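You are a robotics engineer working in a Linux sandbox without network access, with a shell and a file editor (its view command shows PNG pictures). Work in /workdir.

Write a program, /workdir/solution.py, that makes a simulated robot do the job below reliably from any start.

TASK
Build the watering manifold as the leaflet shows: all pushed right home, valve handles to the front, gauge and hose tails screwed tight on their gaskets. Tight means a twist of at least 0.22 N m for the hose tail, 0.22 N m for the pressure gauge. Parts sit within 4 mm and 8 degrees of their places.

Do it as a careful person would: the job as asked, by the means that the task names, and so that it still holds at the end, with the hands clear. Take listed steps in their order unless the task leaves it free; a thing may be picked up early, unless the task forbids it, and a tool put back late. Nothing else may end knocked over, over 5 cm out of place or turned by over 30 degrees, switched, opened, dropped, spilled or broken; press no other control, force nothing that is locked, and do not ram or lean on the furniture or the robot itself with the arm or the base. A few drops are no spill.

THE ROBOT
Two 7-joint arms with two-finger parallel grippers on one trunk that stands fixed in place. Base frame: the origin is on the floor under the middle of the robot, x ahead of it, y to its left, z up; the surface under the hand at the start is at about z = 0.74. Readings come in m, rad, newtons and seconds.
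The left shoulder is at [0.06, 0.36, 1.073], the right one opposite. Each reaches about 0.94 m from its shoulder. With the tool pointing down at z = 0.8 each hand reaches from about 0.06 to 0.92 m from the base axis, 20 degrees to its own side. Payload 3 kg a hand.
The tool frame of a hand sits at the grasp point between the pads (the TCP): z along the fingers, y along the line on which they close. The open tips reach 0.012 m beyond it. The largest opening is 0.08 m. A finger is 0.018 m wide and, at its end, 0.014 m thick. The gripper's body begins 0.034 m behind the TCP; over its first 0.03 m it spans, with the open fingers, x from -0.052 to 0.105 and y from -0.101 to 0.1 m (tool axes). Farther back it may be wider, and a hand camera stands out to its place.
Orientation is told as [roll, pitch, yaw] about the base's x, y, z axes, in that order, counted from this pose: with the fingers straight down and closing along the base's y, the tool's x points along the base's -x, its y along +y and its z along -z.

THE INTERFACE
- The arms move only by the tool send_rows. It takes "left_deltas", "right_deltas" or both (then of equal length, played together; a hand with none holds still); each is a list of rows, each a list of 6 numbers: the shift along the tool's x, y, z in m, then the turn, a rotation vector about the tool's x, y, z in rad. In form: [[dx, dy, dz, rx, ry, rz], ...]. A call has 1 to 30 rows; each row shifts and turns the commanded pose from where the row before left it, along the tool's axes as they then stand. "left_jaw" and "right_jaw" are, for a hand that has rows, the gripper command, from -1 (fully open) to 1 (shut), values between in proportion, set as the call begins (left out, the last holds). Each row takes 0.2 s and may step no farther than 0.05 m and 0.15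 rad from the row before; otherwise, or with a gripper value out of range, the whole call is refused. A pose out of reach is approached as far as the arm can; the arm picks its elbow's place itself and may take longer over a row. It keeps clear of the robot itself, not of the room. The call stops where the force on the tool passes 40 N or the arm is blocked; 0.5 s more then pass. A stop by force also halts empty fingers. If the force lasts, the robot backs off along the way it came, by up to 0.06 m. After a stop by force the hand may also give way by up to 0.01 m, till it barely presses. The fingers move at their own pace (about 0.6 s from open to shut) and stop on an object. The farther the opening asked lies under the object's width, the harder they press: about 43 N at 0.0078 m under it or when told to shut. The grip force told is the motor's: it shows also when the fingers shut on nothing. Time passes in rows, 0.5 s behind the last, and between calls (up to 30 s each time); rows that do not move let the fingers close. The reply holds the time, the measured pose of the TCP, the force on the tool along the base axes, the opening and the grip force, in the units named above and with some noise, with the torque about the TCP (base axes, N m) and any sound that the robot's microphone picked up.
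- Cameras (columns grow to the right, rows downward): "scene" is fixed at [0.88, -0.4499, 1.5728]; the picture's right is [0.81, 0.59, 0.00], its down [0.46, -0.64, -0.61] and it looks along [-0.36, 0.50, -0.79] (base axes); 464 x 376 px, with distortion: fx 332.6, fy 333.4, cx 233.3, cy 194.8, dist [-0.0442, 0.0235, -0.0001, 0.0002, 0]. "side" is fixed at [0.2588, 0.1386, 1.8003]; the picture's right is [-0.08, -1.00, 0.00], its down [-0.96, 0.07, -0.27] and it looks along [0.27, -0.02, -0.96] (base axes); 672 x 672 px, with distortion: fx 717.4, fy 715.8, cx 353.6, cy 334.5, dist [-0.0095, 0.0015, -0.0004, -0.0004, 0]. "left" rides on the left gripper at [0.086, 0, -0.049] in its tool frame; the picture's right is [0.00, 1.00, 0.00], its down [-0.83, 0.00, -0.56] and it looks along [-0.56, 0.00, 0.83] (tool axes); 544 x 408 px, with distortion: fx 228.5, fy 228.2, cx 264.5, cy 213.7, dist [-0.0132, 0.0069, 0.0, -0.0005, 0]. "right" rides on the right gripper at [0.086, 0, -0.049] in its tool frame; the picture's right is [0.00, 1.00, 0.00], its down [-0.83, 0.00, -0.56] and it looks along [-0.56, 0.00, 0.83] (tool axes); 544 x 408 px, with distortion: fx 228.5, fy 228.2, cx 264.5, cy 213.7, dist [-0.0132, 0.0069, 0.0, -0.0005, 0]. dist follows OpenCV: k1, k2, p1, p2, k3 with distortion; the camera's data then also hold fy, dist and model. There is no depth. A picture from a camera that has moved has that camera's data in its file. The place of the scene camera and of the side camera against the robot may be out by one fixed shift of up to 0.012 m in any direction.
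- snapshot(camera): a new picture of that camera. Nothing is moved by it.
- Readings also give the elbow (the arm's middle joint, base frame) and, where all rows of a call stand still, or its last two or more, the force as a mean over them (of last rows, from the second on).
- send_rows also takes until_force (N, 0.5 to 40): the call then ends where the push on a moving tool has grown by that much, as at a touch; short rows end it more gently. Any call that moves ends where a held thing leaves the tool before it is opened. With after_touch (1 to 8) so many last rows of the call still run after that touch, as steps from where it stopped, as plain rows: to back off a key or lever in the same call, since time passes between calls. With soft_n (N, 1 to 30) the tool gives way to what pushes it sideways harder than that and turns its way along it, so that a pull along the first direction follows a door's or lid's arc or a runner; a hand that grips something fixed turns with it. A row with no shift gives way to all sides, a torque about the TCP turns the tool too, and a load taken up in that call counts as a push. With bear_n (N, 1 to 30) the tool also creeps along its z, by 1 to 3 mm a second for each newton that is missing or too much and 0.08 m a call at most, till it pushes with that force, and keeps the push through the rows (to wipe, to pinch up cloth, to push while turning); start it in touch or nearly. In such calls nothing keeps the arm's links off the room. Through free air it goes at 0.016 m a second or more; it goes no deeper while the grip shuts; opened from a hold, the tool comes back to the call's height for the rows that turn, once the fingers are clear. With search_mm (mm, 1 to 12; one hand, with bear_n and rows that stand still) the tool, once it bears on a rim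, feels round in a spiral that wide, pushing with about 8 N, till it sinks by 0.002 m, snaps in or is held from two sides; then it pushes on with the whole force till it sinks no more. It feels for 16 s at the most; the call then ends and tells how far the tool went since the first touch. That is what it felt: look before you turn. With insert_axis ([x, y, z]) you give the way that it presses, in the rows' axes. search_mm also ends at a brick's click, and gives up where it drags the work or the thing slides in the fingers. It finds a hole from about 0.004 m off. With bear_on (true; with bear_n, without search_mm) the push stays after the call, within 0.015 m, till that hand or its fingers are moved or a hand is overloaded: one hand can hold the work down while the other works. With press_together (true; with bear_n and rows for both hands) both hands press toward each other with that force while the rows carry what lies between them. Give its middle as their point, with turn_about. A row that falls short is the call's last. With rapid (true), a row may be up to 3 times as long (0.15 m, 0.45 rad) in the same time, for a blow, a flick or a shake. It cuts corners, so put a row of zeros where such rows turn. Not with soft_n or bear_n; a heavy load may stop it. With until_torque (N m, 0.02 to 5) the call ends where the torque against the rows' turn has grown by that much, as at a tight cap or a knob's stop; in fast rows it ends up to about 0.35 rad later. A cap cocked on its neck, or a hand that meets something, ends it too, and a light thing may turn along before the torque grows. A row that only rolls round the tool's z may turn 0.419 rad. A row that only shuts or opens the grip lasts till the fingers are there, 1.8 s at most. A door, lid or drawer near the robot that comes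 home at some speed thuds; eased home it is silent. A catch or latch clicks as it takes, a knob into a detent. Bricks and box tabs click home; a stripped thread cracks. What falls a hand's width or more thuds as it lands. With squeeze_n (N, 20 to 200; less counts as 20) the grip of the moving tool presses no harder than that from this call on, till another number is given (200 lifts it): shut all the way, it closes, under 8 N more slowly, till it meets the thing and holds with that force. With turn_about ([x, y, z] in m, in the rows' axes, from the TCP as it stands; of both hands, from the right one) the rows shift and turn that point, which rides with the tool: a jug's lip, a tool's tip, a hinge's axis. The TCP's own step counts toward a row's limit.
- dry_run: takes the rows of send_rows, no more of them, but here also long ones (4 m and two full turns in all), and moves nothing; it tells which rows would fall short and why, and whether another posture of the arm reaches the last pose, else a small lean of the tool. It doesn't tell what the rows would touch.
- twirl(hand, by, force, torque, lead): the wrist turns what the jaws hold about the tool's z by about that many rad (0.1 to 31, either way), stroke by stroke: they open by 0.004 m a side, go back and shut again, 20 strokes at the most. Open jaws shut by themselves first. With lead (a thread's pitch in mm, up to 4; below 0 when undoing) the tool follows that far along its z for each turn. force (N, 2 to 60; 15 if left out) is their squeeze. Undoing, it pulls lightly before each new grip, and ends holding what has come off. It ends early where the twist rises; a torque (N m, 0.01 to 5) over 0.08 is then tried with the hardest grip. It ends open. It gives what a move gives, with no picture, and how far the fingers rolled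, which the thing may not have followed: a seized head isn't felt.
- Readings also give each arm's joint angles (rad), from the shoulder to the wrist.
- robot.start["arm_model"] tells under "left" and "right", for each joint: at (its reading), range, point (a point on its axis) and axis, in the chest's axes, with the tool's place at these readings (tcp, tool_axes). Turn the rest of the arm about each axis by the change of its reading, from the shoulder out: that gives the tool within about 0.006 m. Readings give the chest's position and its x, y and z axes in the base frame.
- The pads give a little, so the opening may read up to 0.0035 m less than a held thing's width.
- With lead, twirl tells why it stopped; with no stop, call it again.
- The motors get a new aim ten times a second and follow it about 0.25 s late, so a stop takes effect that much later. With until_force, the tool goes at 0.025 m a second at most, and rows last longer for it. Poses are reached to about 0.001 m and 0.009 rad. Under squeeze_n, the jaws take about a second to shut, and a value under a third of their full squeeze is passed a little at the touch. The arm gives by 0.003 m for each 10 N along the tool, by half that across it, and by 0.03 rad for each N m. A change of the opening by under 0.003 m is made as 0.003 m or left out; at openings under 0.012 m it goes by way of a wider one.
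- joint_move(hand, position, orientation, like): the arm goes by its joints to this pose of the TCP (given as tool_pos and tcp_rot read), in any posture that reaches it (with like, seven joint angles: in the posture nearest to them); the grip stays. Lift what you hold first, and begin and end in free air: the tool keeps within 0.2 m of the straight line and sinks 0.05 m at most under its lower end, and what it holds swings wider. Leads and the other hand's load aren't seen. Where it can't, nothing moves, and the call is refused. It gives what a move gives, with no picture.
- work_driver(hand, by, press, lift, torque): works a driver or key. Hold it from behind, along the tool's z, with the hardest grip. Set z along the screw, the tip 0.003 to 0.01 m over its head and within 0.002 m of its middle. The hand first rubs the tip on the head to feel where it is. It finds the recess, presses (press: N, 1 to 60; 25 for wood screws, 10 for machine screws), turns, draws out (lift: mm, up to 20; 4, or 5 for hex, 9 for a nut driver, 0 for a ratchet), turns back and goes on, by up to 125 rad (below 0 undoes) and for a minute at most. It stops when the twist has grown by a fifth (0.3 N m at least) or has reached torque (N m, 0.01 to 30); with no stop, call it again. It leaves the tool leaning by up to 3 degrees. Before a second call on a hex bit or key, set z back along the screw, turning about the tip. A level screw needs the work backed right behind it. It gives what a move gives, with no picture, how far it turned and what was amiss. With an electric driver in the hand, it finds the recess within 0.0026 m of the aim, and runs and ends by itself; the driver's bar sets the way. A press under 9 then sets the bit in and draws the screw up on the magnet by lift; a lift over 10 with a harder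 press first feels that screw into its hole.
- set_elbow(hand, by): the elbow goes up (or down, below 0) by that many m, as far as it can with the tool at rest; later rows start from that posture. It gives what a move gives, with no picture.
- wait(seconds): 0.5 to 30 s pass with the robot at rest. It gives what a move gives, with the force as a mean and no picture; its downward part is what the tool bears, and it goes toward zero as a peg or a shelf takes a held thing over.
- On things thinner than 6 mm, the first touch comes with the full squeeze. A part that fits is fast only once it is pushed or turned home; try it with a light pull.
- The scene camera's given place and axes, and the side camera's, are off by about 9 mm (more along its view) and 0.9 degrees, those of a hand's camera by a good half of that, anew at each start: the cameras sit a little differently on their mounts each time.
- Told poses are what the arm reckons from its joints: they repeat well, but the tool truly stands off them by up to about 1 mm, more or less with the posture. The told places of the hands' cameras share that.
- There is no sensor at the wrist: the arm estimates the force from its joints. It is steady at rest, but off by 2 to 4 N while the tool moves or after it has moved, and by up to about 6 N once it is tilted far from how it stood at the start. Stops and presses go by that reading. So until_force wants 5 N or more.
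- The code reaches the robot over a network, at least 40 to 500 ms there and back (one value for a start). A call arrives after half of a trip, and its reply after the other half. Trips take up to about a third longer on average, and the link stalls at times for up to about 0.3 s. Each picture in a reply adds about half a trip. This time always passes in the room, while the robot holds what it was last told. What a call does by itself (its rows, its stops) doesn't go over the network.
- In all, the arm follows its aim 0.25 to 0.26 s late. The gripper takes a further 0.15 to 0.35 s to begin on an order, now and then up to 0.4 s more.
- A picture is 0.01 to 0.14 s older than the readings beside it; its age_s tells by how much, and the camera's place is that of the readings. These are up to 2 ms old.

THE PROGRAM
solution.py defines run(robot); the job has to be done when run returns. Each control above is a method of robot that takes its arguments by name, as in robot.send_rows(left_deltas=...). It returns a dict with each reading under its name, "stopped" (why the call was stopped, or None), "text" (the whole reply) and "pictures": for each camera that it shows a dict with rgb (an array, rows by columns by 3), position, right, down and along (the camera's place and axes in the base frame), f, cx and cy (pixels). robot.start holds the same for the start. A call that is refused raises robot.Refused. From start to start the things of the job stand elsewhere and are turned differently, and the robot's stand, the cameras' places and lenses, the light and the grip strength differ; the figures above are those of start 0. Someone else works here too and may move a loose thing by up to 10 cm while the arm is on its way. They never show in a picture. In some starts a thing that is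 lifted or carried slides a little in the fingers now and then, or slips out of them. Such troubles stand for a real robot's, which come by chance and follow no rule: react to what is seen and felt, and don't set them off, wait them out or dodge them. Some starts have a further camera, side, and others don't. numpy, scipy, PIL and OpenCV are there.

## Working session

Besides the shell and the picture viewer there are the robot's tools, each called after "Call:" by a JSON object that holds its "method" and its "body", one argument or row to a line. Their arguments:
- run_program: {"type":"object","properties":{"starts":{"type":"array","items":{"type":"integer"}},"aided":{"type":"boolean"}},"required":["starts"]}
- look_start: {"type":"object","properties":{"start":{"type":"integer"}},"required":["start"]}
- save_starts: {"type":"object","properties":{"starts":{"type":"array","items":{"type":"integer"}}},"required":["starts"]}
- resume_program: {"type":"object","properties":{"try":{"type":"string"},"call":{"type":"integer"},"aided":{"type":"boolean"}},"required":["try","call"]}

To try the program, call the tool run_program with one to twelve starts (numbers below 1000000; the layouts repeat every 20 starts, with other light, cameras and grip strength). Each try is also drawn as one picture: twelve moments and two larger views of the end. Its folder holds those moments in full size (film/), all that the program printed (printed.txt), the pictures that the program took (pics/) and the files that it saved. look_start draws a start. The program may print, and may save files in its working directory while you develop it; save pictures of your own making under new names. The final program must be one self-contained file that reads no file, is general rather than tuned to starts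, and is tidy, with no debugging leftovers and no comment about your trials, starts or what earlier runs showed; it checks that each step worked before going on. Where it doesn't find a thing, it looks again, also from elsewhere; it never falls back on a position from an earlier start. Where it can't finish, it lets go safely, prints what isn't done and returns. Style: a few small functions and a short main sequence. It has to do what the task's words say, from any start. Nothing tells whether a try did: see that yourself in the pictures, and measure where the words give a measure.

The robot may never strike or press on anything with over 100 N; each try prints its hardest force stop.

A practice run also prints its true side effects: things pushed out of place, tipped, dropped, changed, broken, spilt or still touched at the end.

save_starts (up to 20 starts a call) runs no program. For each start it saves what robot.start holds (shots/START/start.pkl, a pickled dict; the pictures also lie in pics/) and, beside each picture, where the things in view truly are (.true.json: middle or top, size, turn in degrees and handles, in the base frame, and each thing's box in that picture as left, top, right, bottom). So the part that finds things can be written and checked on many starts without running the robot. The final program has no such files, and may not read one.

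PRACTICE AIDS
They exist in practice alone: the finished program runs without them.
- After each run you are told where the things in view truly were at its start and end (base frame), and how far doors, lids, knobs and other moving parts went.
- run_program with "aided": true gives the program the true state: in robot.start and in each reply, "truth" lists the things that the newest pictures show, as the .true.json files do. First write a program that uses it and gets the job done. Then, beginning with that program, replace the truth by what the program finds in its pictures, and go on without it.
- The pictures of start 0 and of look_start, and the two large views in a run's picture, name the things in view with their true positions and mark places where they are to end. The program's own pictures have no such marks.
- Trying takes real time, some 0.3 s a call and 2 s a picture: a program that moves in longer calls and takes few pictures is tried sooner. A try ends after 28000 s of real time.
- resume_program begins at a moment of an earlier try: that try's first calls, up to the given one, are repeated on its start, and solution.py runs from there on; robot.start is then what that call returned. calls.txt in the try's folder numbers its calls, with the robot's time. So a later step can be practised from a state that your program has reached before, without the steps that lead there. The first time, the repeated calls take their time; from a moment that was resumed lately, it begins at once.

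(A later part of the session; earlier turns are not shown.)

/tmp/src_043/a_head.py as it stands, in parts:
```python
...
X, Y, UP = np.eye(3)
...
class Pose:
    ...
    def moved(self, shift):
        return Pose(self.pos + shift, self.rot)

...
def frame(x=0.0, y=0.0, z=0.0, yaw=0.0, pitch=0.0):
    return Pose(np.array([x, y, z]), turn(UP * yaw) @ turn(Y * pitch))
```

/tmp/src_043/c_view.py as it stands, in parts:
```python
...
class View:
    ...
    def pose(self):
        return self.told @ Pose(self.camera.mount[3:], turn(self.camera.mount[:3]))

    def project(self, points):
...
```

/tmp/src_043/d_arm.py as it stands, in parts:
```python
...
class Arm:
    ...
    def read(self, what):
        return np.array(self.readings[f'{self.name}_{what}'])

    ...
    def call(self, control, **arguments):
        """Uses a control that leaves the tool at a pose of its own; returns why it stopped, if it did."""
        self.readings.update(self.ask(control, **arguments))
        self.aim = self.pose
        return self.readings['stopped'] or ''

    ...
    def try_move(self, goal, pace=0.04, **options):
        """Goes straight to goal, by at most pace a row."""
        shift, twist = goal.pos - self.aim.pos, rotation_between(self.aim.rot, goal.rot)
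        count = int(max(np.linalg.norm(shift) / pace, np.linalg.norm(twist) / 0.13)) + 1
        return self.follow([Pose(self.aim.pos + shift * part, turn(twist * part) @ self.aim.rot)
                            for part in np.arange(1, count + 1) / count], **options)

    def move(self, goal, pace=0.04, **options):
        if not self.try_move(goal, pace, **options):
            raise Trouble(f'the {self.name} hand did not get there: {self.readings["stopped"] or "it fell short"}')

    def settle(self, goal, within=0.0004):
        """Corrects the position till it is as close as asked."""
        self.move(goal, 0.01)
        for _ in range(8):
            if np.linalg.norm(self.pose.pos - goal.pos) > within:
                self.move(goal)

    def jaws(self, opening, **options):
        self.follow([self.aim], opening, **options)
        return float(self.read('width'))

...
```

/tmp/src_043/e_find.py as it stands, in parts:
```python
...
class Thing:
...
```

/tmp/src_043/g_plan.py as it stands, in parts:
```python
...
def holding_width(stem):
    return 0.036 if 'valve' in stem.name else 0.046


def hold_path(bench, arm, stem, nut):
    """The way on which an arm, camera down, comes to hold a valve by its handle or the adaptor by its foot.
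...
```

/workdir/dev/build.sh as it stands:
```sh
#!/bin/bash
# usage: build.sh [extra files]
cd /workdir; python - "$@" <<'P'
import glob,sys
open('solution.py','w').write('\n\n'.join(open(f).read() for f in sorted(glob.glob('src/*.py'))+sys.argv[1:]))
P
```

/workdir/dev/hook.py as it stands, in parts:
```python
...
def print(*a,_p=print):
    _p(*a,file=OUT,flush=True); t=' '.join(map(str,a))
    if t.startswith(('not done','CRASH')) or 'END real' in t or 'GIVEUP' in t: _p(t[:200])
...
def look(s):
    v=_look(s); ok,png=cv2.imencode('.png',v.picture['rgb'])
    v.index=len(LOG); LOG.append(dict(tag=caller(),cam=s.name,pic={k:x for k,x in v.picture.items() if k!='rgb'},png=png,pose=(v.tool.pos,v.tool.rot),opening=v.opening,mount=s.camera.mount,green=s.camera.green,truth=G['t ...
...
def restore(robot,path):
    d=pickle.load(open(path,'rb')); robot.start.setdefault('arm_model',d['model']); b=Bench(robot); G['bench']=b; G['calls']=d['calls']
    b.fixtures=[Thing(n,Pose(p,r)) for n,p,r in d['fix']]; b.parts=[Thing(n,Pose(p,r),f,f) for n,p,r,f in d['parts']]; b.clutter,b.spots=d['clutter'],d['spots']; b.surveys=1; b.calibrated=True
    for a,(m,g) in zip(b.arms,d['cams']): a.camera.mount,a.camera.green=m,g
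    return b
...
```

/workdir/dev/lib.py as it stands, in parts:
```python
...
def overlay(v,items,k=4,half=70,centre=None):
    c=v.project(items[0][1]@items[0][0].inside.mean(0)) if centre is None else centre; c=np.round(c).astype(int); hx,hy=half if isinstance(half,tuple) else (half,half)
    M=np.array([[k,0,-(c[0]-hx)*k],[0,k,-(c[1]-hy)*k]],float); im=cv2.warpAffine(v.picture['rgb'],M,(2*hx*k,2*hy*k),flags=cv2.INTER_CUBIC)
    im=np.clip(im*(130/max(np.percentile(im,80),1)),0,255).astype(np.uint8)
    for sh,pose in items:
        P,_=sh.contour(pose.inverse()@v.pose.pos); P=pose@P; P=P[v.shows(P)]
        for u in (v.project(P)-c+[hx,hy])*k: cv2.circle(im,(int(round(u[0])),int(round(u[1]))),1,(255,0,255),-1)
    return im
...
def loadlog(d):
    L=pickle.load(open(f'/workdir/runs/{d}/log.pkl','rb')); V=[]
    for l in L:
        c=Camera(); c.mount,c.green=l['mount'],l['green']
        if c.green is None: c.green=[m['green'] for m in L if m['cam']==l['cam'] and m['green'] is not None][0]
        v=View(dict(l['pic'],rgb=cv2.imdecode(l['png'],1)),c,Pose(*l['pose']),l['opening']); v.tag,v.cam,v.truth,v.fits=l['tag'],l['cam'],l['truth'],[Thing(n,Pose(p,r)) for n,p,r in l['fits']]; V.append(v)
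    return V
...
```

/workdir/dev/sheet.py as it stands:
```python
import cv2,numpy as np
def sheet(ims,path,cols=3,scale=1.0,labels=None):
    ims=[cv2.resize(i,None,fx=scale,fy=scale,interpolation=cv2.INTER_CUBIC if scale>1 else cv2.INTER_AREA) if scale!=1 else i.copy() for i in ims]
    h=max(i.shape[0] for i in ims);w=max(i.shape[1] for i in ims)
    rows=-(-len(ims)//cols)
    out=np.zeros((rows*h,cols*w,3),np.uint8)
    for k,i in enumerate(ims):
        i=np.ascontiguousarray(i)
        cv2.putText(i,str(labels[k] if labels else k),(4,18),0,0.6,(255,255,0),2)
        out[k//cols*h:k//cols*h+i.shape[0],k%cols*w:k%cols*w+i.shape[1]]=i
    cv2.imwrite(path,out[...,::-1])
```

```bash
cd /workdir && awk '/STEP 13 /,/END/' runs/047_start24/full.txt | cut -c1-250; cat > /tmp/t1.py <<'P'
exec(open('/workdir/dev/lib.py').read())
V=loadlog('047_start24')
for k,v in enumerate(V):
    if k>=60: print(k,v.tag,v.cam,[(t['centre'],t['tilt']) for t in v.truth or [] if 'gasket' in t['name'] and (abs(t['centre'][1]-0.148)<0.02 or t['centre'][2]<0.7 )])
P
python /tmp/t1.py
```

```text
 652 #419 STEP 13 hose tail
 657 #428 screw_on hose tail left  tilt 0>0 cost 0.5 tilts 0 0 yaws -45 -44 [448.4  63.1 740. ] -> [617.6 243.  906.5]
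 663 #431   v70 take hose tail met 0.81 [449.4  64.3 740. ] d [1.1 1.2 0. ] [0. 0. 0.] true [0.449, 0.064, 0.761] y-100 t0
 670 #436     held w 0.0344 f 42.0
 674 #440   v72 held hose tail [0.1 0.2 0.3 0. ] 0.75 [0.1 0.2 0.3 0. ] 0.75  true-nominal(tool) [ 0.3  0.2 -0.3] t0 F41.9
 674 #440   v72 misplacement red valve met 0.54 [0.5 0.  0. ] true [0.607, 0.243, 0.879] y-92 t0
 679 #445     send_rows left [618.6 243.2 932.4] F [0.0, -0.3, 0.9] w 0.0343 UNTIL 
 692 #454     twirl left [618.9 243.  929.7] F [0.9, -1.2, -0.2] w 0.0526  {'fingers rolled': 9.495, 'strokes': 4}
 725 #455     twirl left [618.3 242.9 927. ] F [0.0, -1.0, 1.6] w 0.0536  {'fingers rolled': 9.495, 'strokes': 4}
 767 #456     twirl left [618.4 242.7 925.1] F [-0.3, -0.7, 0.4] w 0.0531 the twist at the wrist rose to the torque asked for {'fingers rolled': 5.445, 'strokes': 4}
 818 #466   v73 confirm hose tail SEEN met 0.75 like 0.92 d [ 0.1  0.  -0.6] [ 1.  -1.1 -0. ] true [0.618, 0.243, 0.928] y-97 t0
 818 #466 STEP 14 hose tail
 830 #471 shift_aside hose tail right  tilt 112>112 cost 0.3 tilts 0 0 yaws 5 50 [497.2 -81.  763.1] -> [386.9  -2.1 763.6]
 839 #474   v74 take hose tail met 0.68 [495.3 -81.4 763.1] d [-1.9 -0.4  0. ] [-0.   0.   0.4] true [0.517, -0.079, 0.754] y7 t112
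 845 #479     held w 0.0349 f 41.8
 852 #483     let go gap 0.4 put_down
 854 #485 shift_aside hose tail left  tilt 112>25 cost 2.0 tilts 27 59 yaws -129 170 [386.9  -2.1 763.6] -> [ 413.2 -284.8  748.1]
 867 #490   v76 take hose tail met 0.45 [389.2   0.5 763.6] d [2.3 2.6 0. ] [-0.  -0.  -0.3] true [0.401, 0.015, 0.754] y51 t112
 874 #495     held w 0.0343 f 42.1
 882 #499     let go gap 0.8 put_down
 885 #501 screw_on hose tail left  tilt 0>0 cost 0.5 tilts 0 0 yaws -52 -44 [ 413.2 -284.8  740. ] -> [618.1 148.  906.5]
 892 #505   v78 take hose tail met 0.71 [ 410.7 -285.3  740. ] d [-2.5 -0.5  0. ] [0. 0. 0.] true [0.41, -0.285, 0.761] y172 t0
 899 #510     held w 0.0350 f 41.7
 906 #514   v80 held hose tail [0.2 0.1 0.1 0.1] 0.66 [0.2 0.1 0.1 0.1] 0.69  true-nominal(tool) [-0.9 -0.2 -0.3] t0 F41.5
 906 #514   v80 misplacement blue valve met 0.52 [-0.1 -1.2  0. ] true [0.607, 0.148, 0.879] y-92 t0
 914 #524     send_rows left [617.8 147.  932.8] F [0.2, -0.2, 1.2] w 0.0349 UNTIL 
 927 #533     twirl left [617.7 148.2 929.4] F [0.7, -0.9, 0.6] w 0.0543  {'heard': 'thud, thud, thud, thud', 'fingers rolled': 9.495, 'strokes': 4}
 959 #534     twirl left [617.1 148.3 926.5] F [-0.3, -1.1, 0.3] w 0.0543  {'fingers rolled': 9.495, 'strokes': 4}
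1002 #535     twirl left [617.2 148.2 925. ] F [0.7, -1.8, 1.5] w 0.0538 the twist at the wrist rose to the torque asked for {'fingers rolled': 5.62, 'strokes': 4}
1052 #545   v81 confirm hose tail SEEN met 0.79 like 0.95 d [0.2 0.9 0.2] [-0.2 -0.7 -0. ] true [0.618, 0.148, 0.928] y-177 t0
1052 #545 STEP 15 hose tail
1064 #550 shift_aside hose tail left  tilt 112>25 cost 2.0 tilts 55 31 yaws -164 -119 [ 383.4 -106.7  762.5] -> [373.6  18.7 748.1]
1073 #553   v82 take hose tail met 0.63 [ 384.3 -104.8  762.5] d [1.  1.8 0. ] [0.  0.  2.1] true [0.365, -0.111, 0.754] y-162 t112
1080 #558     held w 0.0343 f 42.2
1088 #562     joint_move left [ 371.4   16.2 1080.1] F [-0.9, -0.8, 0.1] w 0.0343  
1098 #565     let go gap -0.6 put_down
1100 #567 screw_on hose tail right  tilt 0>0 cost 0.5 tilts 0 0 yaws 60 45 [373.6  18.7 740. ] -> [618.5  53.  906.5]
1112 #572   v84 take hose tail met 0.87 [371.5  17.4 740. ] d [-2.1 -1.3  0. ] [0. 0. 0.] true [0.372, 0.017, 0.761] y61 t0
1119 #577     held w 0.0340 f 42.0
1123 #581   v86 held hose tail [-0.3 -0.4 -0.1 -0.4] 0.67 [-0.2 -0.4 -0.3 -1. ] 0.71  true-nominal(tool) [-0.3 -0.1 -0.1] t0 F41.8
1123 #581   v86 misplacement yellow valve met 0.65 [-1.2 -0.1  0. ] true [0.607, 0.052, 0.879] y-89 t0
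1127 #585     send_rows right [617.8  52.5 932.1] F [0.2, 1.3, 0.4] w 0.0342 UNTIL 
1139 #594     twirl right [617.6  52.1 929.7] F [0.2, 1.0, 0.7] w 0.0524  {'fingers rolled': 9.495, 'strokes': 5}
1182 #595     twirl right [617.8  52.2 926.6] F [-0.2, -0.2, 0.4] w 0.0533  {'fingers rolled': 9.495, 'strokes': 5}
1225 #596     twirl right [617.5  52.5 925.8] F [1.7, 1.5, 0.8] w 0.0531 the twist at the wrist rose to the torque asked for {'fingers rolled': 6.004, 'strokes': 5}
1276 #606   v87 confirm hose tail SEEN met 0.93 like 0.86 d [-0.5 -0.   0.5] [-0.1 -0.   0. ] true [0.618, 0.053, 0.928] y43 t0
1276 #606 STEP 16 gauge
1286 #613 screw_on gauge right  tilt 0>0 cost 0.3 tilts 0 0 yaws 15 30 [ 466.  -167.8  740. ] -> [618.9 -42.  880.5]
1290 #615   v88 take gauge met 0.89 [ 467.9 -167.5  740. ] d [1.8 0.3 0. ] [0. 0. 0.] 
1297 #620     held w 0.0487 f 42.1
1301 #624   v90 held gauge [-0.   0.1 -0.1  0.1] 0.72 [-0.   0.1 -0.1  0.1] 0.72   F42.3
1301 #624   v90 misplacement adaptor met 0.65 [-1.9 -0.5  0. ] true [0.618, -0.042, 0.866] y-54 t0
1304 #626     send_rows right [616.6 -42.9 934.3] F [0.5, 0.9, 0.6] w 0.0487 UNTIL 
1316 #635     twirl right [617.5 -42.6 931.6] F [0.9, 2.6, 0.0] w 0.0741  {'fingers rolled': 9.495, 'strokes': 5}
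1360 #636     twirl right [616.9 -42.1 929.9] F [0.0, 1.1, -1.0] w 0.0741  {'fingers rolled': 9.495, 'strokes': 5}
1406 #637     twirl right [617.7 -42.9 928.6] F [0.0, 2.0, 0.0] w 0.0741 the twist at the wrist rose to the torque asked for {'fingers rolled': 5.829, 'strokes': 5}
1459 #647   v91 confirm gauge SEEN met 0.82 like 0.34 d [-0.1  0.2  0.3] [ 0.1 -0.2 -0. ] 
1468 #649 END real 1847
60 present left []
61 take left []
62 pinch left []
63 present left [([0.617, 0.148, 0.944], 1)]
64 take left [([0.619, 0.148, 0.905], 0)]
65 pinch left [([0.619, 0.148, 0.905], 0)]
66 present left [([0.619, 0.148, 0.905], 0)]
67 take left [([0.619, 0.148, 0.905], 0)]
68 pinch left [([0.619, 0.148, 0.905], 0)]
69 present left [([0.619, 0.148, 0.905], 0)]
70 take left [([0.619, 0.148, 0.905], 0)]
71 grasp left [([0.619, 0.148, 0.905], 0)]
72 present left [([0.619, 0.148, 0.905], 0)]
73 confirm left [([0.619, 0.148, 0.905], 0)]
74 take right [([0.619, 0.148, 0.905], 0)]
75 grasp right [([0.619, 0.148, 0.905], 0)]
76 take left [([0.619, 0.148, 0.905], 0)]
77 grasp left [([0.619, 0.148, 0.905], 0)]
78 take left [([0.619, 0.148, 0.905], 0)]
79 grasp left [([0.619, 0.148, 0.905], 0)]
80 present left [([0.619, 0.148, 0.905], 0)]
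81 confirm left [([-0.195, 0.731, 0.002], 0)]
82 take left [([-0.195, 0.731, 0.002], 0)]
83 grasp left [([-0.195, 0.731, 0.002], 0)]
84 take right [([-0.195, 0.731, 0.002], 0)]
85 grasp right [([-0.195, 0.731, 0.002], 0)]
86 present right [([-0.195, 0.731, 0.002], 0)]
87 confirm right [([-0.195, 0.731, 0.002], 0)]
88 take right [([-0.195, 0.731, 0.002], 0)]
89 grasp right [([-0.195, 0.731, 0.002], 0)]
90 present right [([-0.195, 0.731, 0.002], 0)]
91 confirm right [([-0.195, 0.731, 0.002], 0)]
```

```bash
cd /workdir && sed -n 510,537p runs/047_start24/calls.txt | cut -c1-200; ls runs/047_start24 runs/047_start24/film; cat dev/ring8.py | head -40
```

```text
510 899.3 s send_rows
511 900.8 s send_rows
512 904.8 s send_rows
513 905.5 s send_rows
514 905.6 s snapshot
515 907.9 s send_rows
516 908.7 s send_rows
517 909.5 s send_rows
518 910.4 s send_rows
519 911.1 s send_rows
520 912.0 s send_rows
521 912.7 s send_rows
522 913.5 s send_rows
523 914.3 s send_rows
524 915.6 s send_rows
525 915.8 s dry_run
526 919.5 s send_rows
527 921.4 s send_rows
528 922.4 s send_rows
529 923.4 s send_rows
530 924.4 s send_rows
531 925.4 s send_rows
532 926.6 s send_rows
533 958.9 s twirl
534 1001.8 s twirl
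535 1041.0 s twirl
536 1042.2 s send_rows
537 1042.9 s send_rows
runs/047_start24:
calls.txt
film
film.png
full.txt
log.pkl
pics
printed.txt
solution.py
state00.pkl
state01.pkl
state02.pkl
state03.pkl
state04.pkl
state05.pkl
state06.pkl
state07.pkl
state08.pkl
state09.pkl
state10.pkl
state11.pkl
state12.pkl
state13.pkl
state14.pkl
state15.pkl
state16.pkl

runs/047_start24/film:
00_0s.png
01_34s.png
02_100s.png
03_147s.png
04_212s.png
05_302s.png
06_466s.png
07_640s.png
08_851s.png
09_1041s.png
10_1266s.png
11_1468s.png
def tr(pos):
    T=[t for t in G['truth'] if t['name']=='black gasket']; t=min(T,key=lambda t:np.linalg.norm(np.array(t['centre'])-pos)); return np.array(t['centre']),t['yaw'],t['tilt']
def trial(arm,pose,ringpos,tag,start):
    firm=start; L=[]; h=pose.pos[2]-ringpos[2]
    for attempt in range(5):
        arm.move(pose,opening=0.04); w=arm.jaws(firm); f1=arm.read('grip_force'); arm.jaws(w+0.005); arm.jaws(w); F=steady_grip(arm)
        L.append('%.0f>%.1f/%.1f>%.1f/%.1f'%(firm*1000,w*1000-30,f1,arm.read('width')*1000-30,F))
        if 0.3<F<2.2: break
        firm+=0.001 if F>2 else -0.001
    arm.try_move(pose.moved(UP*0.014),0.002); arm.try_move(pose.moved(UP*0.014))
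    arm.look(); c1,y1,t1=tr(arm.pose.pos); d1=(c1-arm.pose.pos+UP*h)@pose.rot; d2=d1; t2=t1
    if d1[2]<0.008:
        for s in (UP*0.06,UP*0.0): arm.try_move(pose.moved(UP*0.014+s))
        arm.try_move(pose.moved(UP*0.014)); arm.call('wait',seconds=6)
        arm.look(); c2,y2,t2=tr(arm.pose.pos); d2=(c2-arm.pose.pos+UP*h)@pose.rot
    print('SAY',tag,'dy%d'%((np.degrees((pose@DOWN).yaw)-y1+15)%30-15),'%.1f %.1f'%(d1[2]*1000,d2[2]*1000),'t%d'%t2,' '.join(L)); print('   all',' '.join(L))
    return d2
def main(robot):
    bench=Bench(robot); G['bench']=bench; survey(bench); rng=np.random.default_rng(int(bench.fixtures[1].pose.yaw*1e5)%1000)
    rings=bench.loose('gasket'); h=0.005; k=0
    for ring in rings:
        arm=bench.arms[int(ring.pose.pos[1]<0.03)]
        try:
            for n in range(5):
                off=(0,0,0,0,8)[n]; ring.pose=Pose(ring.pose.pos,ring.pose.rot)
                if n==0: travel(bench,arm,hand(ring.pose.pos+UP*0.06,bench.fixtures[1].pose.yaw),0.05)
                else: arm.move(hand(ring.pose.pos+UP*0.06,bench.fixtures[1].pose.yaw),opening=0.05)
                _locate(ring,arm.look()); c0,y0,t0=tr(ring.pose.pos); yaw=deg((y0+15)%30-15+off)
                pose=hand(ring.pose.pos+UP*h,yaw); arm.move(pose.moved(UP*0.02)); arm.move(pose,0.005); arm.settle(pose)
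                d2=trial(arm,pose,ring.pose.pos,'peg',(0.032,0.031,0.033,0.032,0.032)[n])
                if n==4 and abs(d2[2])<0.005 and k<1:
                    k+=1; spot=next(free_spots(bench,ring,()))+UP*0.742
                    travel(bench,arm,hand(spot+UP*0.03,0)); arm.try_move(hand(spot+UP*0.012,0),0.004); arm.jaws(0.05)
                    ring.pose=frame(*spot)
                    for m in range(4):
                        yaw=deg(rng.uniform(-15,15)); arm.move(hand(ring.pose.pos+UP*0.06,yaw),opening=0.05); _locate(ring,arm.look())
                        pose=hand(ring.pose.pos+UP*0.0135,yaw); arm.move(pose.moved(UP*0.01)); arm.settle(pose); arm.try_move(pose.moved(-UP*0.008),0.002,until_force=6); z=arm.pose.pos[2]
                        pose=pose.moved(UP*(z+0.0004-pose.pos[2])); arm.settle(pose)
                        trial(arm,pose,ring.pose.pos,'table',0.032+0.001*(m%2)); arm.try_move(pose.moved(UP*0.001),0.003); arm.jaws(0.05)
                    arm.move(pose.moved(UP*0.04)); break
```

```bash
cd /workdir && cat > /tmp/e1.py <<'P'
def rep(robot,tag):
    r=robot.r.snapshot(camera='scene'); T=r['truth']
    print('SAY',tag,[(t['name'][:6],t['centre'],t['yaw'],t['tilt']) for t in T if abs(t['centre'][1]-0.148)<0.02 or t['centre'][2]<0.7])
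    return r
def main(robot):
    bench=restore(robot,'/workdir/runs/047_start24/state14.pkl'); arm=bench.arms[0]
    rep(robot,'begin'); 
    v=arm.look(); cv2.imwrite('l0.png',v.picture['rgb'][...,::-1]); v=bench.arms[1].look(); cv2.imwrite('r0.png',v.picture['rgb'][...,::-1])
    print('SAY',robot.start['text'][:1500])
    for k in range(5):
        s=arm.call('twirl',hand='left',by=1.9,force=20,torque=0.3,lead=1.8); print('SAY',arm.readings['text'][:200],arm.readings.get('heard')); rep(robot,'tw%d'%k)
        v=bench.arms[1].look(); cv2.imwrite('r%d.png'%(k+1),v.picture['rgb'][...,::-1])
P
dev/build.sh dev/hook.py /tmp/e1.py
```

```text
(no output)
```

Call:
{"method": "resume_program", "body": {
  "try": "047_start24",
  "call": 532,
  "aided": true
}}

```text
start 24: the program ran to its end; ended at 1018 s after 18 calls; force stops 0; side effects: mf valve blue is still touched; picture: runs/048_start24/film.png
truly, at the start (base frame, m): white riser middle [0.624, 0.365, 0.775], turned 35.0 degrees; red outlet valve middle [0.714, 0.268, 0.778], turned 163.0 degrees; black gasket middle [0.52, 0.236, 0.761], turned -88.0 degrees; white riser middle [0.755, 0.092, 0.775], turned -179.0 degrees; blue outlet valve middle [0.692, 0.377, 0.778], turned 166.0 degrees; black gasket middle [0.523, 0.171, 0.761], turned -88.0 degrees; white riser middle [0.393, 0.142, 0.775], turned -83.0 degrees; yellow outlet valve middle [0.417, 0.23, 0.778], turned -86.0 degrees; black gasket middle [0.525, 0.106, 0.761], turned -88.0 degrees; white riser middle [0.46, 0.317, 0.775], turned 35.0 degrees; threaded adaptor middle [0.356, 0.065, 0.765], turned -55.0 degrees; black gasket middle [0.528, 0.041, 0.761], turned -88.0 degrees; grey stop end middle [0.729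, 0.031, 0.754], turned 69.0 degrees; hose tail middle [0.449, 0.064, 0.761], turned -100.0 degrees; hose tail middle [0.517, -0.079, 0.754], turned 7.0 degrees; hose tail middle [0.365, -0.111, 0.754], turned -162.0 degrees
truly, at the end (base frame, m): white riser middle [0.618, 0.243, 0.83], turned 0.0 degrees; red outlet valve middle [0.608, 0.243, 0.879], turned -90.0 degrees; black gasket middle [-2.65, 0.073, 0.742], turned -152.0 degrees; white riser middle [0.618, -0.042, 0.83], turned 165.0 degrees; blue outlet valve middle [0.608, 0.148, 0.879], turned -90.0 degrees; black gasket middle [0.618, 0.053, 0.905], turned -135.0 degrees; white riser middle [0.618, 0.053, 0.83], turned -112.0 degrees; yellow outlet valve middle [0.607, 0.052, 0.879], turned -89.0 degrees; black gasket middle [0.618, 0.242, 0.905], turned -79.0 degrees; white riser middle [0.618, 0.148, 0.83], turned 30.0 degrees; threaded adaptor middle [0.618, -0.042, 0.866], turned -54.0 degrees; black gasket middle [0.618, -0.042, 0.879], turned -105.0 degrees; grey stop end middle [0.618, -0.109, 0.776], turned 180.0 degrees; hose tail middle [0.618, 0.243, 0.928], turned -97.0 degrees; hose tail middle [0.618, 0.148, 0.933], turned -5.0 degrees; hose tail middle [0.365, -0.111, 0.754], turned -162.0 degrees
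1018 #478 END real 179
```

```bash
cd /workdir && cut -c1-900 runs/048_start24/full.txt
```

```text
SAY begin [('black ', [0.626, 0.156, 0.905], -94.0, 6), ('blue o', [0.607, 0.147, 0.879], -91.0, 0), ('white ', [0.618, 0.147, 0.83], 24.0, 0), ('hose t', [0.618, 0.147, 0.936], 179.0, 0)]
SAY t: 926.6
left_tool_pos: [0.6176, 0.1469, 0.9328]
left_tcp_rot: [-0.003, -0.003, -0.78]
left_wrist_force: [0.0, -0.8, 0.6]
left_mean force: [-0.09, -1.23, 0.55]
left_torque: [0.2, -0.08, 0.06]
left_width: 0.0349
left_grip_force: 41.8
left_joint angles: [0.182, 0.319, 0.19, 2.028, -0.077, 0.799, -0.365]
left_elbow: [0.23, 0.313, 1.348]
right_tool_pos: [0.5757, 0.1478, 0.8612]
right_tcp_rot: [-0.004, -1.152, 0.007]
right_wrist_force: [1.0, -1.3, 1.1]
right_mean force: [1.28, -0.44, 1.03]
right_torque: [0.07, 0.18, -0.06]
right_width: 0.0105
right_grip_force: 42.3
right_joint angles: [-1.236, -1.471, 1.965, 1.874, 0.368, 0.042, 1.241]
right_elbow: [0.0281, -0.0351, 1.0728]
right joints allow a turn about the tool's z of: [1.222, -6.109]
chest position: [0.0, -0.0004, 1.073]
chest axes: [[1.0, 0.0, 0.0], [0.0, 1.0, 0.0], [0.0, 0.0, 1.0]]
 927 #469     twirl left [617.1 147.1 932. ] F [1.0, -1.3, 1.0] w 0.0542  {'fingers rolled': 1.902, 'strokes': 2}
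SAY t: 934.2
left_tool_pos: [0.6171, 0.1471, 0.932]
left_tcp_rot: [0.003, 0.003, -2.684]
left_wrist_force: [1.0, -1.3, 1.0]
left_mean force: [1.0, -1.05, 0.92]
left_torque: [0.02, 0.02, -0.01]
left_width: None
SAY tw0 [('blue o', [0.607, 0.148, 0.879], -91.0, 0), ('white ', [0.618, 0.148, 0.83], 24.0, 0), ('hose t', [0.618, 0.148, 0.935], 70.0, 0)]
 934 #471     twirl left [617.5 148.  931.4] F [1.2, -0.5, -0.9] w 0.0543  {'heard': 'thud', 'fingers rolled': 1.902, 'strokes': 3}
SAY t: 951.8
left_tool_pos: [0.6175, 0.148, 0.9314]
left_tcp_rot: [0.002, -0.002, 2.764]
left_wrist_force: [1.2, -0.5, -0.9]
left_mean force: [1.27, -0.36, -0.63]
left_torque: [0.03, 0.19, 0.16]
left_widt thud
SAY tw1 [('blue o', [0.607, 0.148, 0.879], -90.0, 0), ('white ', [0.618, 0.148, 0.83], 25.0, 0), ('hose t', [0.618, 0.148, 0.935], -38.0, 0)]
 952 #473     twirl left [617.9 148.4 931.3] F [-0.3, -1.9, 0.1] w 0.0543  {'fingers rolled': 1.902, 'strokes': 3}
SAY t: 976.7
left_tool_pos: [0.6179, 0.1484, 0.9313]
left_tcp_rot: [0.002, -0.007, 2.96]
left_wrist_force: [-0.3, -1.9, 0.1]
left_mean force: [-0.17, -1.95, 0.05]
left_torque: [0.24, -0.11, -0.04]
left_wi thud
SAY tw2 [('blue o', [0.607, 0.148, 0.879], -90.0, 0), ('white ', [0.618, 0.148, 0.83], 26.0, 0), ('hose t', [0.618, 0.148, 0.934], -146.0, 0)]
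 977 #475     twirl left [617.1 149.  931. ] F [0.2, -2.6, 1.2] w 0.0543  {'fingers rolled': 1.902, 'strokes': 2}
SAY t: 993.2
left_tool_pos: [0.6171, 0.149, 0.931]
left_tcp_rot: [-0.002, -0.009, 2.115]
left_wrist_force: [0.2, -2.6, 1.2]
left_mean force: [0.21, -2.31, 1.27]
left_torque: [0.27, 0.02, 0.04]
left_width: thud
SAY tw3 [('blue o', [0.607, 0.148, 0.879], -90.0, 0), ('white ', [0.618, 0.148, 0.83], 28.0, 0), ('hose t', [0.618, 0.149, 0.934], 104.0, 0)]
 993 #477     twirl left [618.  149.  931.4] F [-0.7, -1.3, 0.6] w 0.0543  {'fingers rolled': 1.902, 'strokes': 2}
SAY t: 1018.2
left_tool_pos: [0.618, 0.149, 0.9314]
left_tcp_rot: [-0.007, -0.004, 2.316]
left_wrist_force: [-0.7, -1.3, 0.6]
left_mean force: [-0.56, -1.2, 0.64]
left_torque: [0.17, -0.2, -0.02]
left_wid thud
SAY tw4 [('blue o', [0.608, 0.148, 0.879], -90.0, 0), ('white ', [0.618, 0.148, 0.83], 30.0, 0), ('hose t', [0.618, 0.148, 0.933], -5.0, 0)]
1018 #478 END real 179
```

```bash
cd /workdir; cat > /tmp/e1.py <<'P'
def rep(robot,tag):
    r=robot.r.snapshot(camera='scene'); T=r['truth']
    print('SAY',tag,[(t['name'][:6],t['centre'],t['yaw'],t['tilt']) for t in T if abs(t['centre'][1]-0.148)<0.02 or t['centre'][2]<0.7])
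    return r
def main(robot):
    bench=restore(robot,'/workdir/runs/047_start24/state14.pkl'); arm=bench.arms[1]
    rep(robot,'begin'); 
    v=arm.look(); cv2.imwrite('r0.png',v.picture['rgb'][...,::-1])
    print('SAY',robot.start['text'][:1500])
    print('SAY',arm.jaws(0)); rep(robot,'shut')
    v=arm.look(); cv2.imwrite('r1.png',v.picture['rgb'][...,::-1])
P
dev/build.sh dev/hook.py /tmp/e1.py
```

```text
(no output)
```

Call:
{"method": "resume_program", "body": {
  "try": "047_start24",
  "call": 531,
  "aided": true
}}

```text
start 24: the program ran to its end; ended at 927 s after 5 calls; force stops 0; side effects: mf valve blue is still touched; mf tail is still touched; picture: runs/049_start24/film.png
truly, at the start (base frame, m): white riser middle [0.624, 0.365, 0.775], turned 35.0 degrees; red outlet valve middle [0.714, 0.268, 0.778], turned 163.0 degrees; black gasket middle [0.52, 0.236, 0.761], turned -88.0 degrees; white riser middle [0.755, 0.092, 0.775], turned -179.0 degrees; blue outlet valve middle [0.692, 0.377, 0.778], turned 166.0 degrees; black gasket middle [0.523, 0.171, 0.761], turned -88.0 degrees; white riser middle [0.393, 0.142, 0.775], turned -83.0 degrees; yellow outlet valve middle [0.417, 0.23, 0.778], turned -86.0 degrees; black gasket middle [0.525, 0.106, 0.761], turned -88.0 degrees; white riser middle [0.46, 0.317, 0.775], turned 35.0 degrees; threaded adaptor middle [0.356, 0.065, 0.765], turned -55.0 degrees; black gasket middle [0.528, 0.041, 0.761], turned -88.0 degrees; grey stop end middle [0.729, 0.031, 0.754], turned 69.0 degrees; hose tail middle [0.449, 0.064, 0.761], turned -100.0 degrees; hose tail middle [0.517, -0.079, 0.754], turned 7.0 degrees; hose tail middle [0.365, -0.111, 0.754], turned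 -162.0 degrees
truly, at the end (base frame, m): white riser middle [0.618, 0.243, 0.83], turned 0.0 degrees; red outlet valve middle [0.608, 0.243, 0.879], turned -90.0 degrees; black gasket middle [0.626, 0.156, 0.905], turned -94.0 degrees; white riser middle [0.618, -0.042, 0.83], turned 165.0 degrees; blue outlet valve middle [0.607, 0.147, 0.879], turned -91.0 degrees; black gasket middle [0.618, 0.053, 0.905], turned -135.0 degrees; white riser middle [0.618, 0.053, 0.83], turned -112.0 degrees; yellow outlet valve middle [0.607, 0.052, 0.879], turned -89.0 degrees; black gasket middle [0.618, 0.242, 0.905], turned -79.0 degrees; white riser middle [0.618, 0.147, 0.83], turned 24.0 degrees; threaded adaptor middle [0.618, -0.042, 0.866], turned -54.0 degrees; black gasket middle [0.618, -0.042, 0.879], turned -105.0 degrees; grey stop end middle [0.618, -0.109, 0.776], turned 180.0 degrees; hose tail middle [0.618, 0.243, 0.928], turned -97.0 degrees; hose tail middle [0.618, 0.147, 0.936], turned 179.0 degrees; hose tail middle [0.365, -0.111, 0.754], turned -162.0 degrees
 927 #469 END real 6
```

```bash
cd /workdir; cut -c1-400 runs/049_start24/full.txt
```

```text
SAY begin [('black ', [0.623, 0.153, 0.906], -97.0, 5), ('blue o', [0.607, 0.148, 0.879], -97.0, 1), ('white ', [0.618, 0.147, 0.83], 24.0, 0), ('hose t', [0.618, 0.146, 0.936], 179.0, 1)]
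SAY t: 925.4
left_tool_pos: [0.6175, 0.1466, 0.9329]
left_tcp_rot: [-0.003, -0.003, -0.78]
left_wrist_force: [-0.3, -1.4, 0.6]
left_torque: [0.12, -0.12, 0.0]
left_width: 0.0349
left_grip_force: 41.6
left_joint angles: [0.182, 0.319, 0.19, 2.028, -0.077, 0.799, -0.365]
left_elbow: [0.2299, 0.313, 1.348]
right_tool_pos: [0.5757, 0.1484, 0.8613]
right_tcp_rot: [-0.011, -1.152, 0.016]
right_wrist_force: [1.8, 0.5, 1.0]
right_torque: [-0.06, 0.17, 0.01]
right_width: 0.0358
right_grip_force: 0.1
right_joint angles: [-1.236, -1.471, 1.965, 1.873, 0.367, 0.042, 1.239]
right_elbow: [0.0281, -0.0348, 1.0729]
right joints allow a turn about the tool's z of: [1.222, -6.109]
chest position: [0.0, -0.0004, 1.073]
chest axes: [[1.0, 0.0, 0.0], [0.0, 1.0, 0.0], [0.0, 0.0, 1.0]]
SAY 0.0105
SAY shut [('black ', [0.625, 0.156, 0.905], -94.0, 6), ('blue o', [0.607, 0.147, 0.879], -91.0, 0), ('white ', [0.618, 0.147, 0.83], 24.0, 0), ('hose t', [0.618, 0.147, 0.936], 179.0, 0)]
 927 #469 END real 6
```

```bash
cd /workdir && cat > /tmp/t1.py <<'P'
exec(open('/workdir/dev/lib.py').read())
V=loadlog('047_start24'); ims=[]
for k in (63,64,66,72,73,80):
    v=V[k]; c=v.project(np.array([0.618,0.148,0.91])); ims.append(overlay(v,[],k=6,half=32,centre=c))
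r=cv2.imread('/workdir/runs/049_start24/r0.png')[...,::-1]
a=np.vstack([np.hstack(ims[:3]),np.hstack(ims[3:])]); r=cv2.resize(r,(1024,768))
cv2.imwrite('/workdir/v/a.png',np.hstack([a,r])[...,::-1])
P
python /tmp/t1.py
```

```text
(no output)
```

View /workdir/v/a.png

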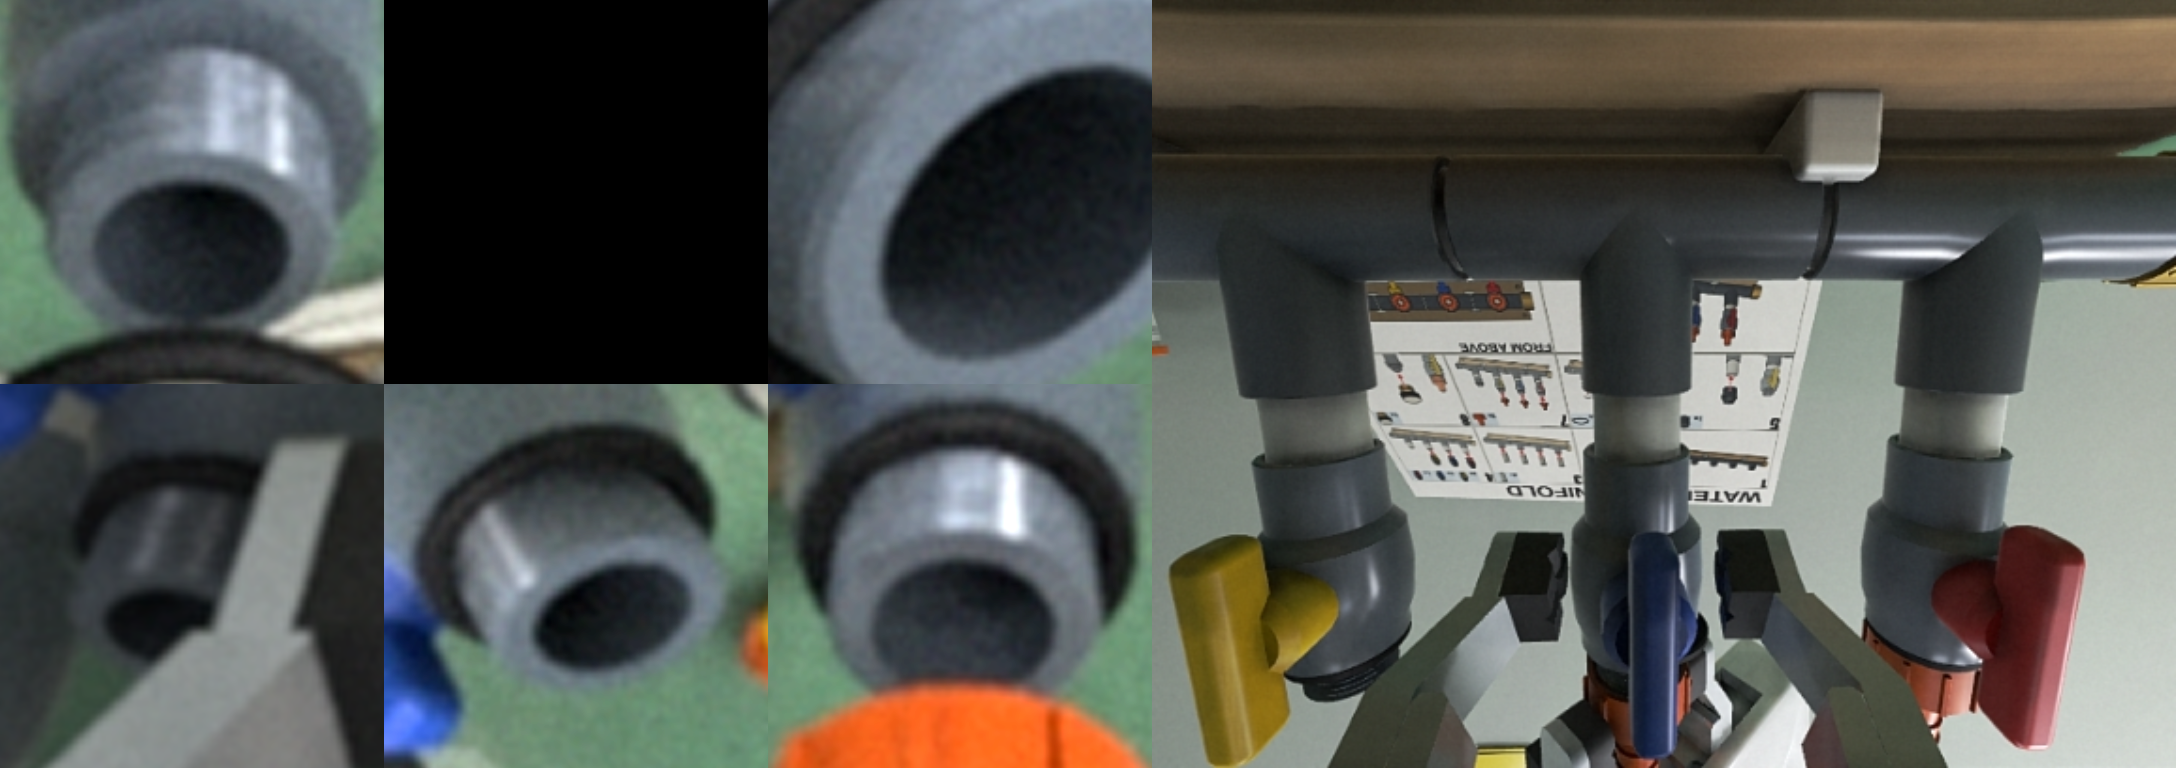

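```bash
cd /workdir; cat > /tmp/e1.py <<'P'
def rep(robot,tag):
    r=robot.r.snapshot(camera='scene'); T=r['truth']; a=G['bench'].arms[0]
    print('SAY',tag,a.pose.pos*1000,a.read('wrist_force'),[(t['name'][:4],t['centre'],t['yaw'],t['tilt']) for t in T if (abs(t['centre'][1]-0.148)<0.02 or t['centre'][2]<0.7) and 'riser' not in t['name']])
    return r
def main(robot):
    bench=restore(robot,'/workdir/runs/047_start24/state14.pkl'); arm=bench.arms[0]
    rep(robot,'begin'); p=arm.pose
    goal=Pose(p.pos+[-0.0001,-0.0012,-0.022],p.rot); print('SAY',goal.pos*1000)
    for k in range(9):
        arm.move(goal,0.01); rep(robot,'settle')
    arm.try_move(goal.moved(-UP*0.0115),0.004,until_force=7); rep(robot,'feel')
    for k in range(5):
        arm.call('wait',seconds=2); rep(robot,'wait')
P
dev/build.sh dev/hook.py /tmp/e1.py
```

```text
(no output)
```

Call:
{"method": "resume_program", "body": {
  "try": "047_start24",
  "call": 514,
  "aided": true
}}

```text
start 24: the program ran to its end; ended at 929 s after 31 calls; force stops 0; side effects: mf tail is still touched; picture: runs/050_start24/film.png
truly, at the start (base frame, m): white riser middle [0.624, 0.365, 0.775], turned 35.0 degrees; red outlet valve middle [0.714, 0.268, 0.778], turned 163.0 degrees; black gasket middle [0.52, 0.236, 0.761], turned -88.0 degrees; white riser middle [0.755, 0.092, 0.775], turned -179.0 degrees; blue outlet valve middle [0.692, 0.377, 0.778], turned 166.0 degrees; black gasket middle [0.523, 0.171, 0.761], turned -88.0 degrees; white riser middle [0.393, 0.142, 0.775], turned -83.0 degrees; yellow outlet valve middle [0.417, 0.23, 0.778], turned -86.0 degrees; black gasket middle [0.525, 0.106, 0.761], turned -88.0 degrees; white riser middle [0.46,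 0.317, 0.775], turned 35.0 degrees; threaded adaptor middle [0.356, 0.065, 0.765], turned -55.0 degrees; black gasket middle [0.528, 0.041, 0.761], turned -88.0 degrees; grey stop end middle [0.729, 0.031, 0.754], turned 69.0 degrees; hose tail middle [0.449, 0.064, 0.761], turned -100.0 degrees; hose tail middle [0.517, -0.079, 0.754], turned 7.0 degrees; hose tail middle [0.365, -0.111, 0.754], turned -162.0 degrees
truly, at the end (base frame, m): white riser middle [0.618, 0.243, 0.83], turned 0.0 degrees; red outlet valve middle [0.608, 0.243, 0.879], turned -90.0 degrees; black gasket middle [0.619, 0.146, 0.905], turned -103.0 degrees; white riser middle [0.618, -0.042, 0.83], turned 165.0 degrees; blue outlet valve middle [0.607, 0.147, 0.879], turned -92.0 degrees; black gasket middle [0.618, 0.053, 0.905], turned -135.0 degrees; white riser middle [0.618, 0.053, 0.83], turned -112.0 degrees; yellow outlet valve middle [0.607, 0.052, 0.879], turned -89.0 degrees; black gasket middle [0.618, 0.242, 0.905], turned -79.0 degrees; white riser middle [0.618, 0.147, 0.83], turned 15.0 degrees; threaded adaptor middle [0.618, -0.042, 0.866], turned -54.0 degrees; black gasket middle [0.618, -0.042, 0.879], turned -105.0 degrees; grey stop end middle [0.618, -0.109, 0.776], turned 180.0 degrees; hose tail middle [0.618, 0.243, 0.928], turned -97.0 degrees; hose tail middle [0.619, 0.145, 0.936], turned 178.0 degrees; hose tail middle [0.365, -0.111, 0.754], turned -162.0 degrees
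 929 #481 END real 25
```

```bash
cd /workdir; cut -c1-300 runs/050_start24/full.txt
```

```text
SAY begin [618.6 147.4 960. ] [ 0.5 -1.8  1.6] [('blac', [0.619, 0.148, 0.905], -103.0, 0), ('blue', [0.607, 0.148, 0.879], -92.0, 0), ('hose', [0.619, 0.147, 0.963], 180.0, 0)]
SAY [618.5 146.2 938. ]
SAY settle [618.7 145.9 938.9] [ 1.2 -1.5  1.1] [('blac', [0.619, 0.148, 0.905], -103.0, 0), ('blue', [0.607, 0.148, 0.879], -92.0, 0), ('hose', [0.619, 0.146, 0.942], 180.0, 0)]
SAY settle [618.7 146.  938.7] [ 1.  -1.7  0.9] [('blac', [0.619, 0.148, 0.905], -103.0, 0), ('blue', [0.607, 0.148, 0.879], -92.0, 0), ('hose', [0.619, 0.146, 0.942], 180.0, 0)]
SAY settle [618.2 146.5 938.4] [-0.1 -0.8  0.5] [('blac', [0.619, 0.148, 0.905], -103.0, 0), ('blue', [0.607, 0.148, 0.879], -92.0, 0), ('hose', [0.618, 0.146, 0.941], 180.0, 0)]
SAY settle [618.2 146.5 938.2] [ 0.1 -1.   0.5] [('blac', [0.619, 0.148, 0.905], -103.0, 0), ('blue', [0.607, 0.148, 0.879], -92.0, 0), ('hose', [0.618, 0.146, 0.941], 180.0, 0)]
SAY settle [618.2 146.5 938.2] [ 0.2 -0.8  0.6] [('blac', [0.619, 0.148, 0.905], -103.0, 0), ('blue', [0.607, 0.148, 0.879], -92.0, 0), ('hose', [0.618, 0.146, 0.941], 180.0, 0)]
SAY settle [618.2 146.5 938.2] [ 0.  -0.7  0.4] [('blac', [0.619, 0.148, 0.905], -103.0, 0), ('blue', [0.607, 0.148, 0.879], -92.0, 0), ('hose', [0.618, 0.146, 0.941], 180.0, 0)]
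SAY settle [619.2 145.7 937.1] [ 0.5 -1.   0.9] [('blac', [0.619, 0.148, 0.905], -103.0, 0), ('blue', [0.607, 0.148, 0.879], -92.0, 0), ('hose', [0.619, 0.146, 0.94], 180.0, 0)]
SAY settle [618.1 146.4 938.2] [-0.2 -1.8  0. ] [('blac', [0.619, 0.148, 0.905], -103.0, 0), ('blue', [0.607, 0.148, 0.879], -92.0, 0), ('hose', [0.618, 0.146, 0.941], 180.0, 0)]
SAY settle [618.1 146.4 938.1] [-0.1 -1.7  0.2] [('blac', [0.619, 0.148, 0.905], -103.0, 0), ('blue', [0.607, 0.148, 0.879], -92.0, 0), ('hose', [0.618, 0.146, 0.941], 180.0, 0)]
 914 #476     send_rows left [619.1 145.9 933.1] F [0.1, -0.5, 0.8] w 0.0349 UNTIL 
SAY feel [619.1 145.9 933.1] [ 0.1 -0.5  0.8] [('blac', [0.619, 0.146, 0.905], -103.0, 1), ('blue', [0.607, 0.147, 0.879], -92.0, 1), ('hose', [0.619, 0.145, 0.936], 178.0, 1)]
SAY wait [619.1 145.9 933.1] [ 0.3 -0.6  0.7] [('blac', [0.619, 0.146, 0.905], -103.0, 1), ('blue', [0.607, 0.147, 0.879], -92.0, 1), ('hose', [0.619, 0.145, 0.936], 178.0, 1)]
SAY wait [619.1 145.9 933.1] [ 0.2 -0.6  0.6] [('blac', [0.619, 0.146, 0.905], -103.0, 1), ('blue', [0.607, 0.147, 0.879], -92.0, 1), ('hose', [0.619, 0.145, 0.936], 178.0, 1)]
SAY wait [619.1 145.9 933.1] [ 0.1 -0.7  0.7] [('blac', [0.619, 0.146, 0.905], -103.0, 1), ('blue', [0.607, 0.147, 0.879], -92.0, 1), ('hose', [0.619, 0.145, 0.936], 178.0, 1)]
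SAY wait [619.1 145.9 933.1] [ 0.1 -0.6  0.8] [('blac', [0.619, 0.146, 0.905], -103.0, 1), ('blue', [0.607, 0.147, 0.879], -92.0, 1), ('hose', [0.619, 0.145, 0.936], 178.0, 1)]
SAY wait [619.1 145.9 933.1] [-0.1 -0.7  0.7] [('blac', [0.619, 0.146, 0.905], -103.0, 1), ('blue', [0.607, 0.147, 0.879], -92.0, 1), ('hose', [0.619, 0.145, 0.936], 178.0, 1)]
 929 #481 END real 25
```

```bash
cd /workdir; cat > /tmp/e1.py <<'P'
def rep(robot,tag):
    r=robot.r.snapshot(camera='scene'); T=r['truth']; a=G['bench'].arms[0]
    print('SAY',tag,a.pose.pos*1000,a.read('wrist_force'),[(t['name'][:4],t['centre'],t['yaw'],t['tilt']) for t in T if (abs(t['centre'][1]-0.148)<0.02 or t['centre'][2]<0.7) and 'riser' not in t['name']])
    return r
def main(robot):
    bench=restore(robot,'/workdir/runs/047_start24/state14.pkl'); arm=bench.arms[0]
    p=arm.pose; stem=[t for t in bench.parts if t.name=='blue valve'][0]
    goal=Pose(np.array([0.618,0.1468,0.938]),p.rot)
    arm.settle(goal)
    arm.try_move(goal.moved(-UP*0.0115),0.004,until_force=7); rep(robot,'feel')
    h=bench.arms[1]; nut=Thing('hose tail',frame(0.618,0.1468,0.9065))
    cost,path=hold_path(bench,h,stem,nut)
    for pose, pace in zip(path, (0.04, 0.03, 0.02, 0.02, 0.01, 0.01)):
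        h.move(pose, pace, opening=holding_width(stem)); rep(robot,'hold')
    h.jaws(0); rep(robot,'shut')
    arm.call('twirl',hand='left',by=4,force=20,torque=0.3,lead=1.8); rep(robot,'tw')
P
dev/build.sh dev/hook.py /tmp/e1.py
```

```text
(no output)
```

Call:
{"method": "resume_program", "body": {
  "try": "047_start24",
  "call": 514,
  "aided": true
}}

```text
start 24: the program ran to its end; ended at 942 s after 23 calls; force stops 0; side effects: mf valve blue is still touched; picture: runs/051_start24/film.png
truly, at the start (base frame, m): white riser middle [0.624, 0.365, 0.775], turned 35.0 degrees; red outlet valve middle [0.714, 0.268, 0.778], turned 163.0 degrees; black gasket middle [0.52, 0.236, 0.761], turned -88.0 degrees; white riser middle [0.755, 0.092, 0.775], turned -179.0 degrees; blue outlet valve middle [0.692, 0.377, 0.778], turned 166.0 degrees; black gasket middle [0.523, 0.171, 0.761], turned -88.0 degrees; white riser middle [0.393, 0.142, 0.775], turned -83.0 degrees; yellow outlet valve middle [0.417, 0.23, 0.778], turned -86.0 degrees; black gasket middle [0.525, 0.106, 0.761], turned -88.0 degrees; white riser middle [0.46, 0.317, 0.775], turned 35.0 degrees; threaded adaptor middle [0.356, 0.065, 0.765], turned -55.0 degrees; black gasket middle [0.528, 0.041, 0.761], turned -88.0 degrees; grey stop end middle [0.729, 0.031, 0.754], turned 69.0 degrees; hose tail middle [0.449, 0.064, 0.761], turned -100.0 degrees; hose tail middle [0.517, -0.079, 0.754], turned 7.0 degrees; hose tail middle [0.365, -0.111, 0.754], turned -162.0 degrees
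truly, at the end (base frame, m): white riser middle [0.618, 0.243, 0.83], turned 0.0 degrees; red outlet valve middle [0.608, 0.243, 0.879], turned -90.0 degrees; black gasket middle [0.618, 0.148, 0.905], turned -107.0 degrees; white riser middle [0.618, -0.042, 0.83], turned 165.0 degrees; blue outlet valve middle [0.607, 0.148, 0.879], turned -91.0 degrees; black gasket middle [0.618, 0.053, 0.905], turned -135.0 degrees; white riser middle [0.618, 0.053, 0.83], turned -112.0 degrees; yellow outlet valve middle [0.607, 0.052, 0.879], turned -89.0 degrees; black gasket middle [0.618, 0.242, 0.905], turned -79.0 degrees; white riser middle [0.618, 0.148, 0.83], turned 15.0 degrees; threaded adaptor middle [0.618, -0.042, 0.866], turned -54.0 degrees; black gasket middle [0.618, -0.042, 0.879], turned -105.0 degrees; grey stop end middle [0.618, -0.109, 0.776], turned 180.0 degrees; hose tail middle [0.618, 0.243, 0.928], turned -97.0 degrees; hose tail middle [0.618, 0.148, 0.935], turned -49.0 degrees; hose tail middle [0.365, -0.111, 0.754], turned -162.0 degrees
 942 #480 END real 49
```

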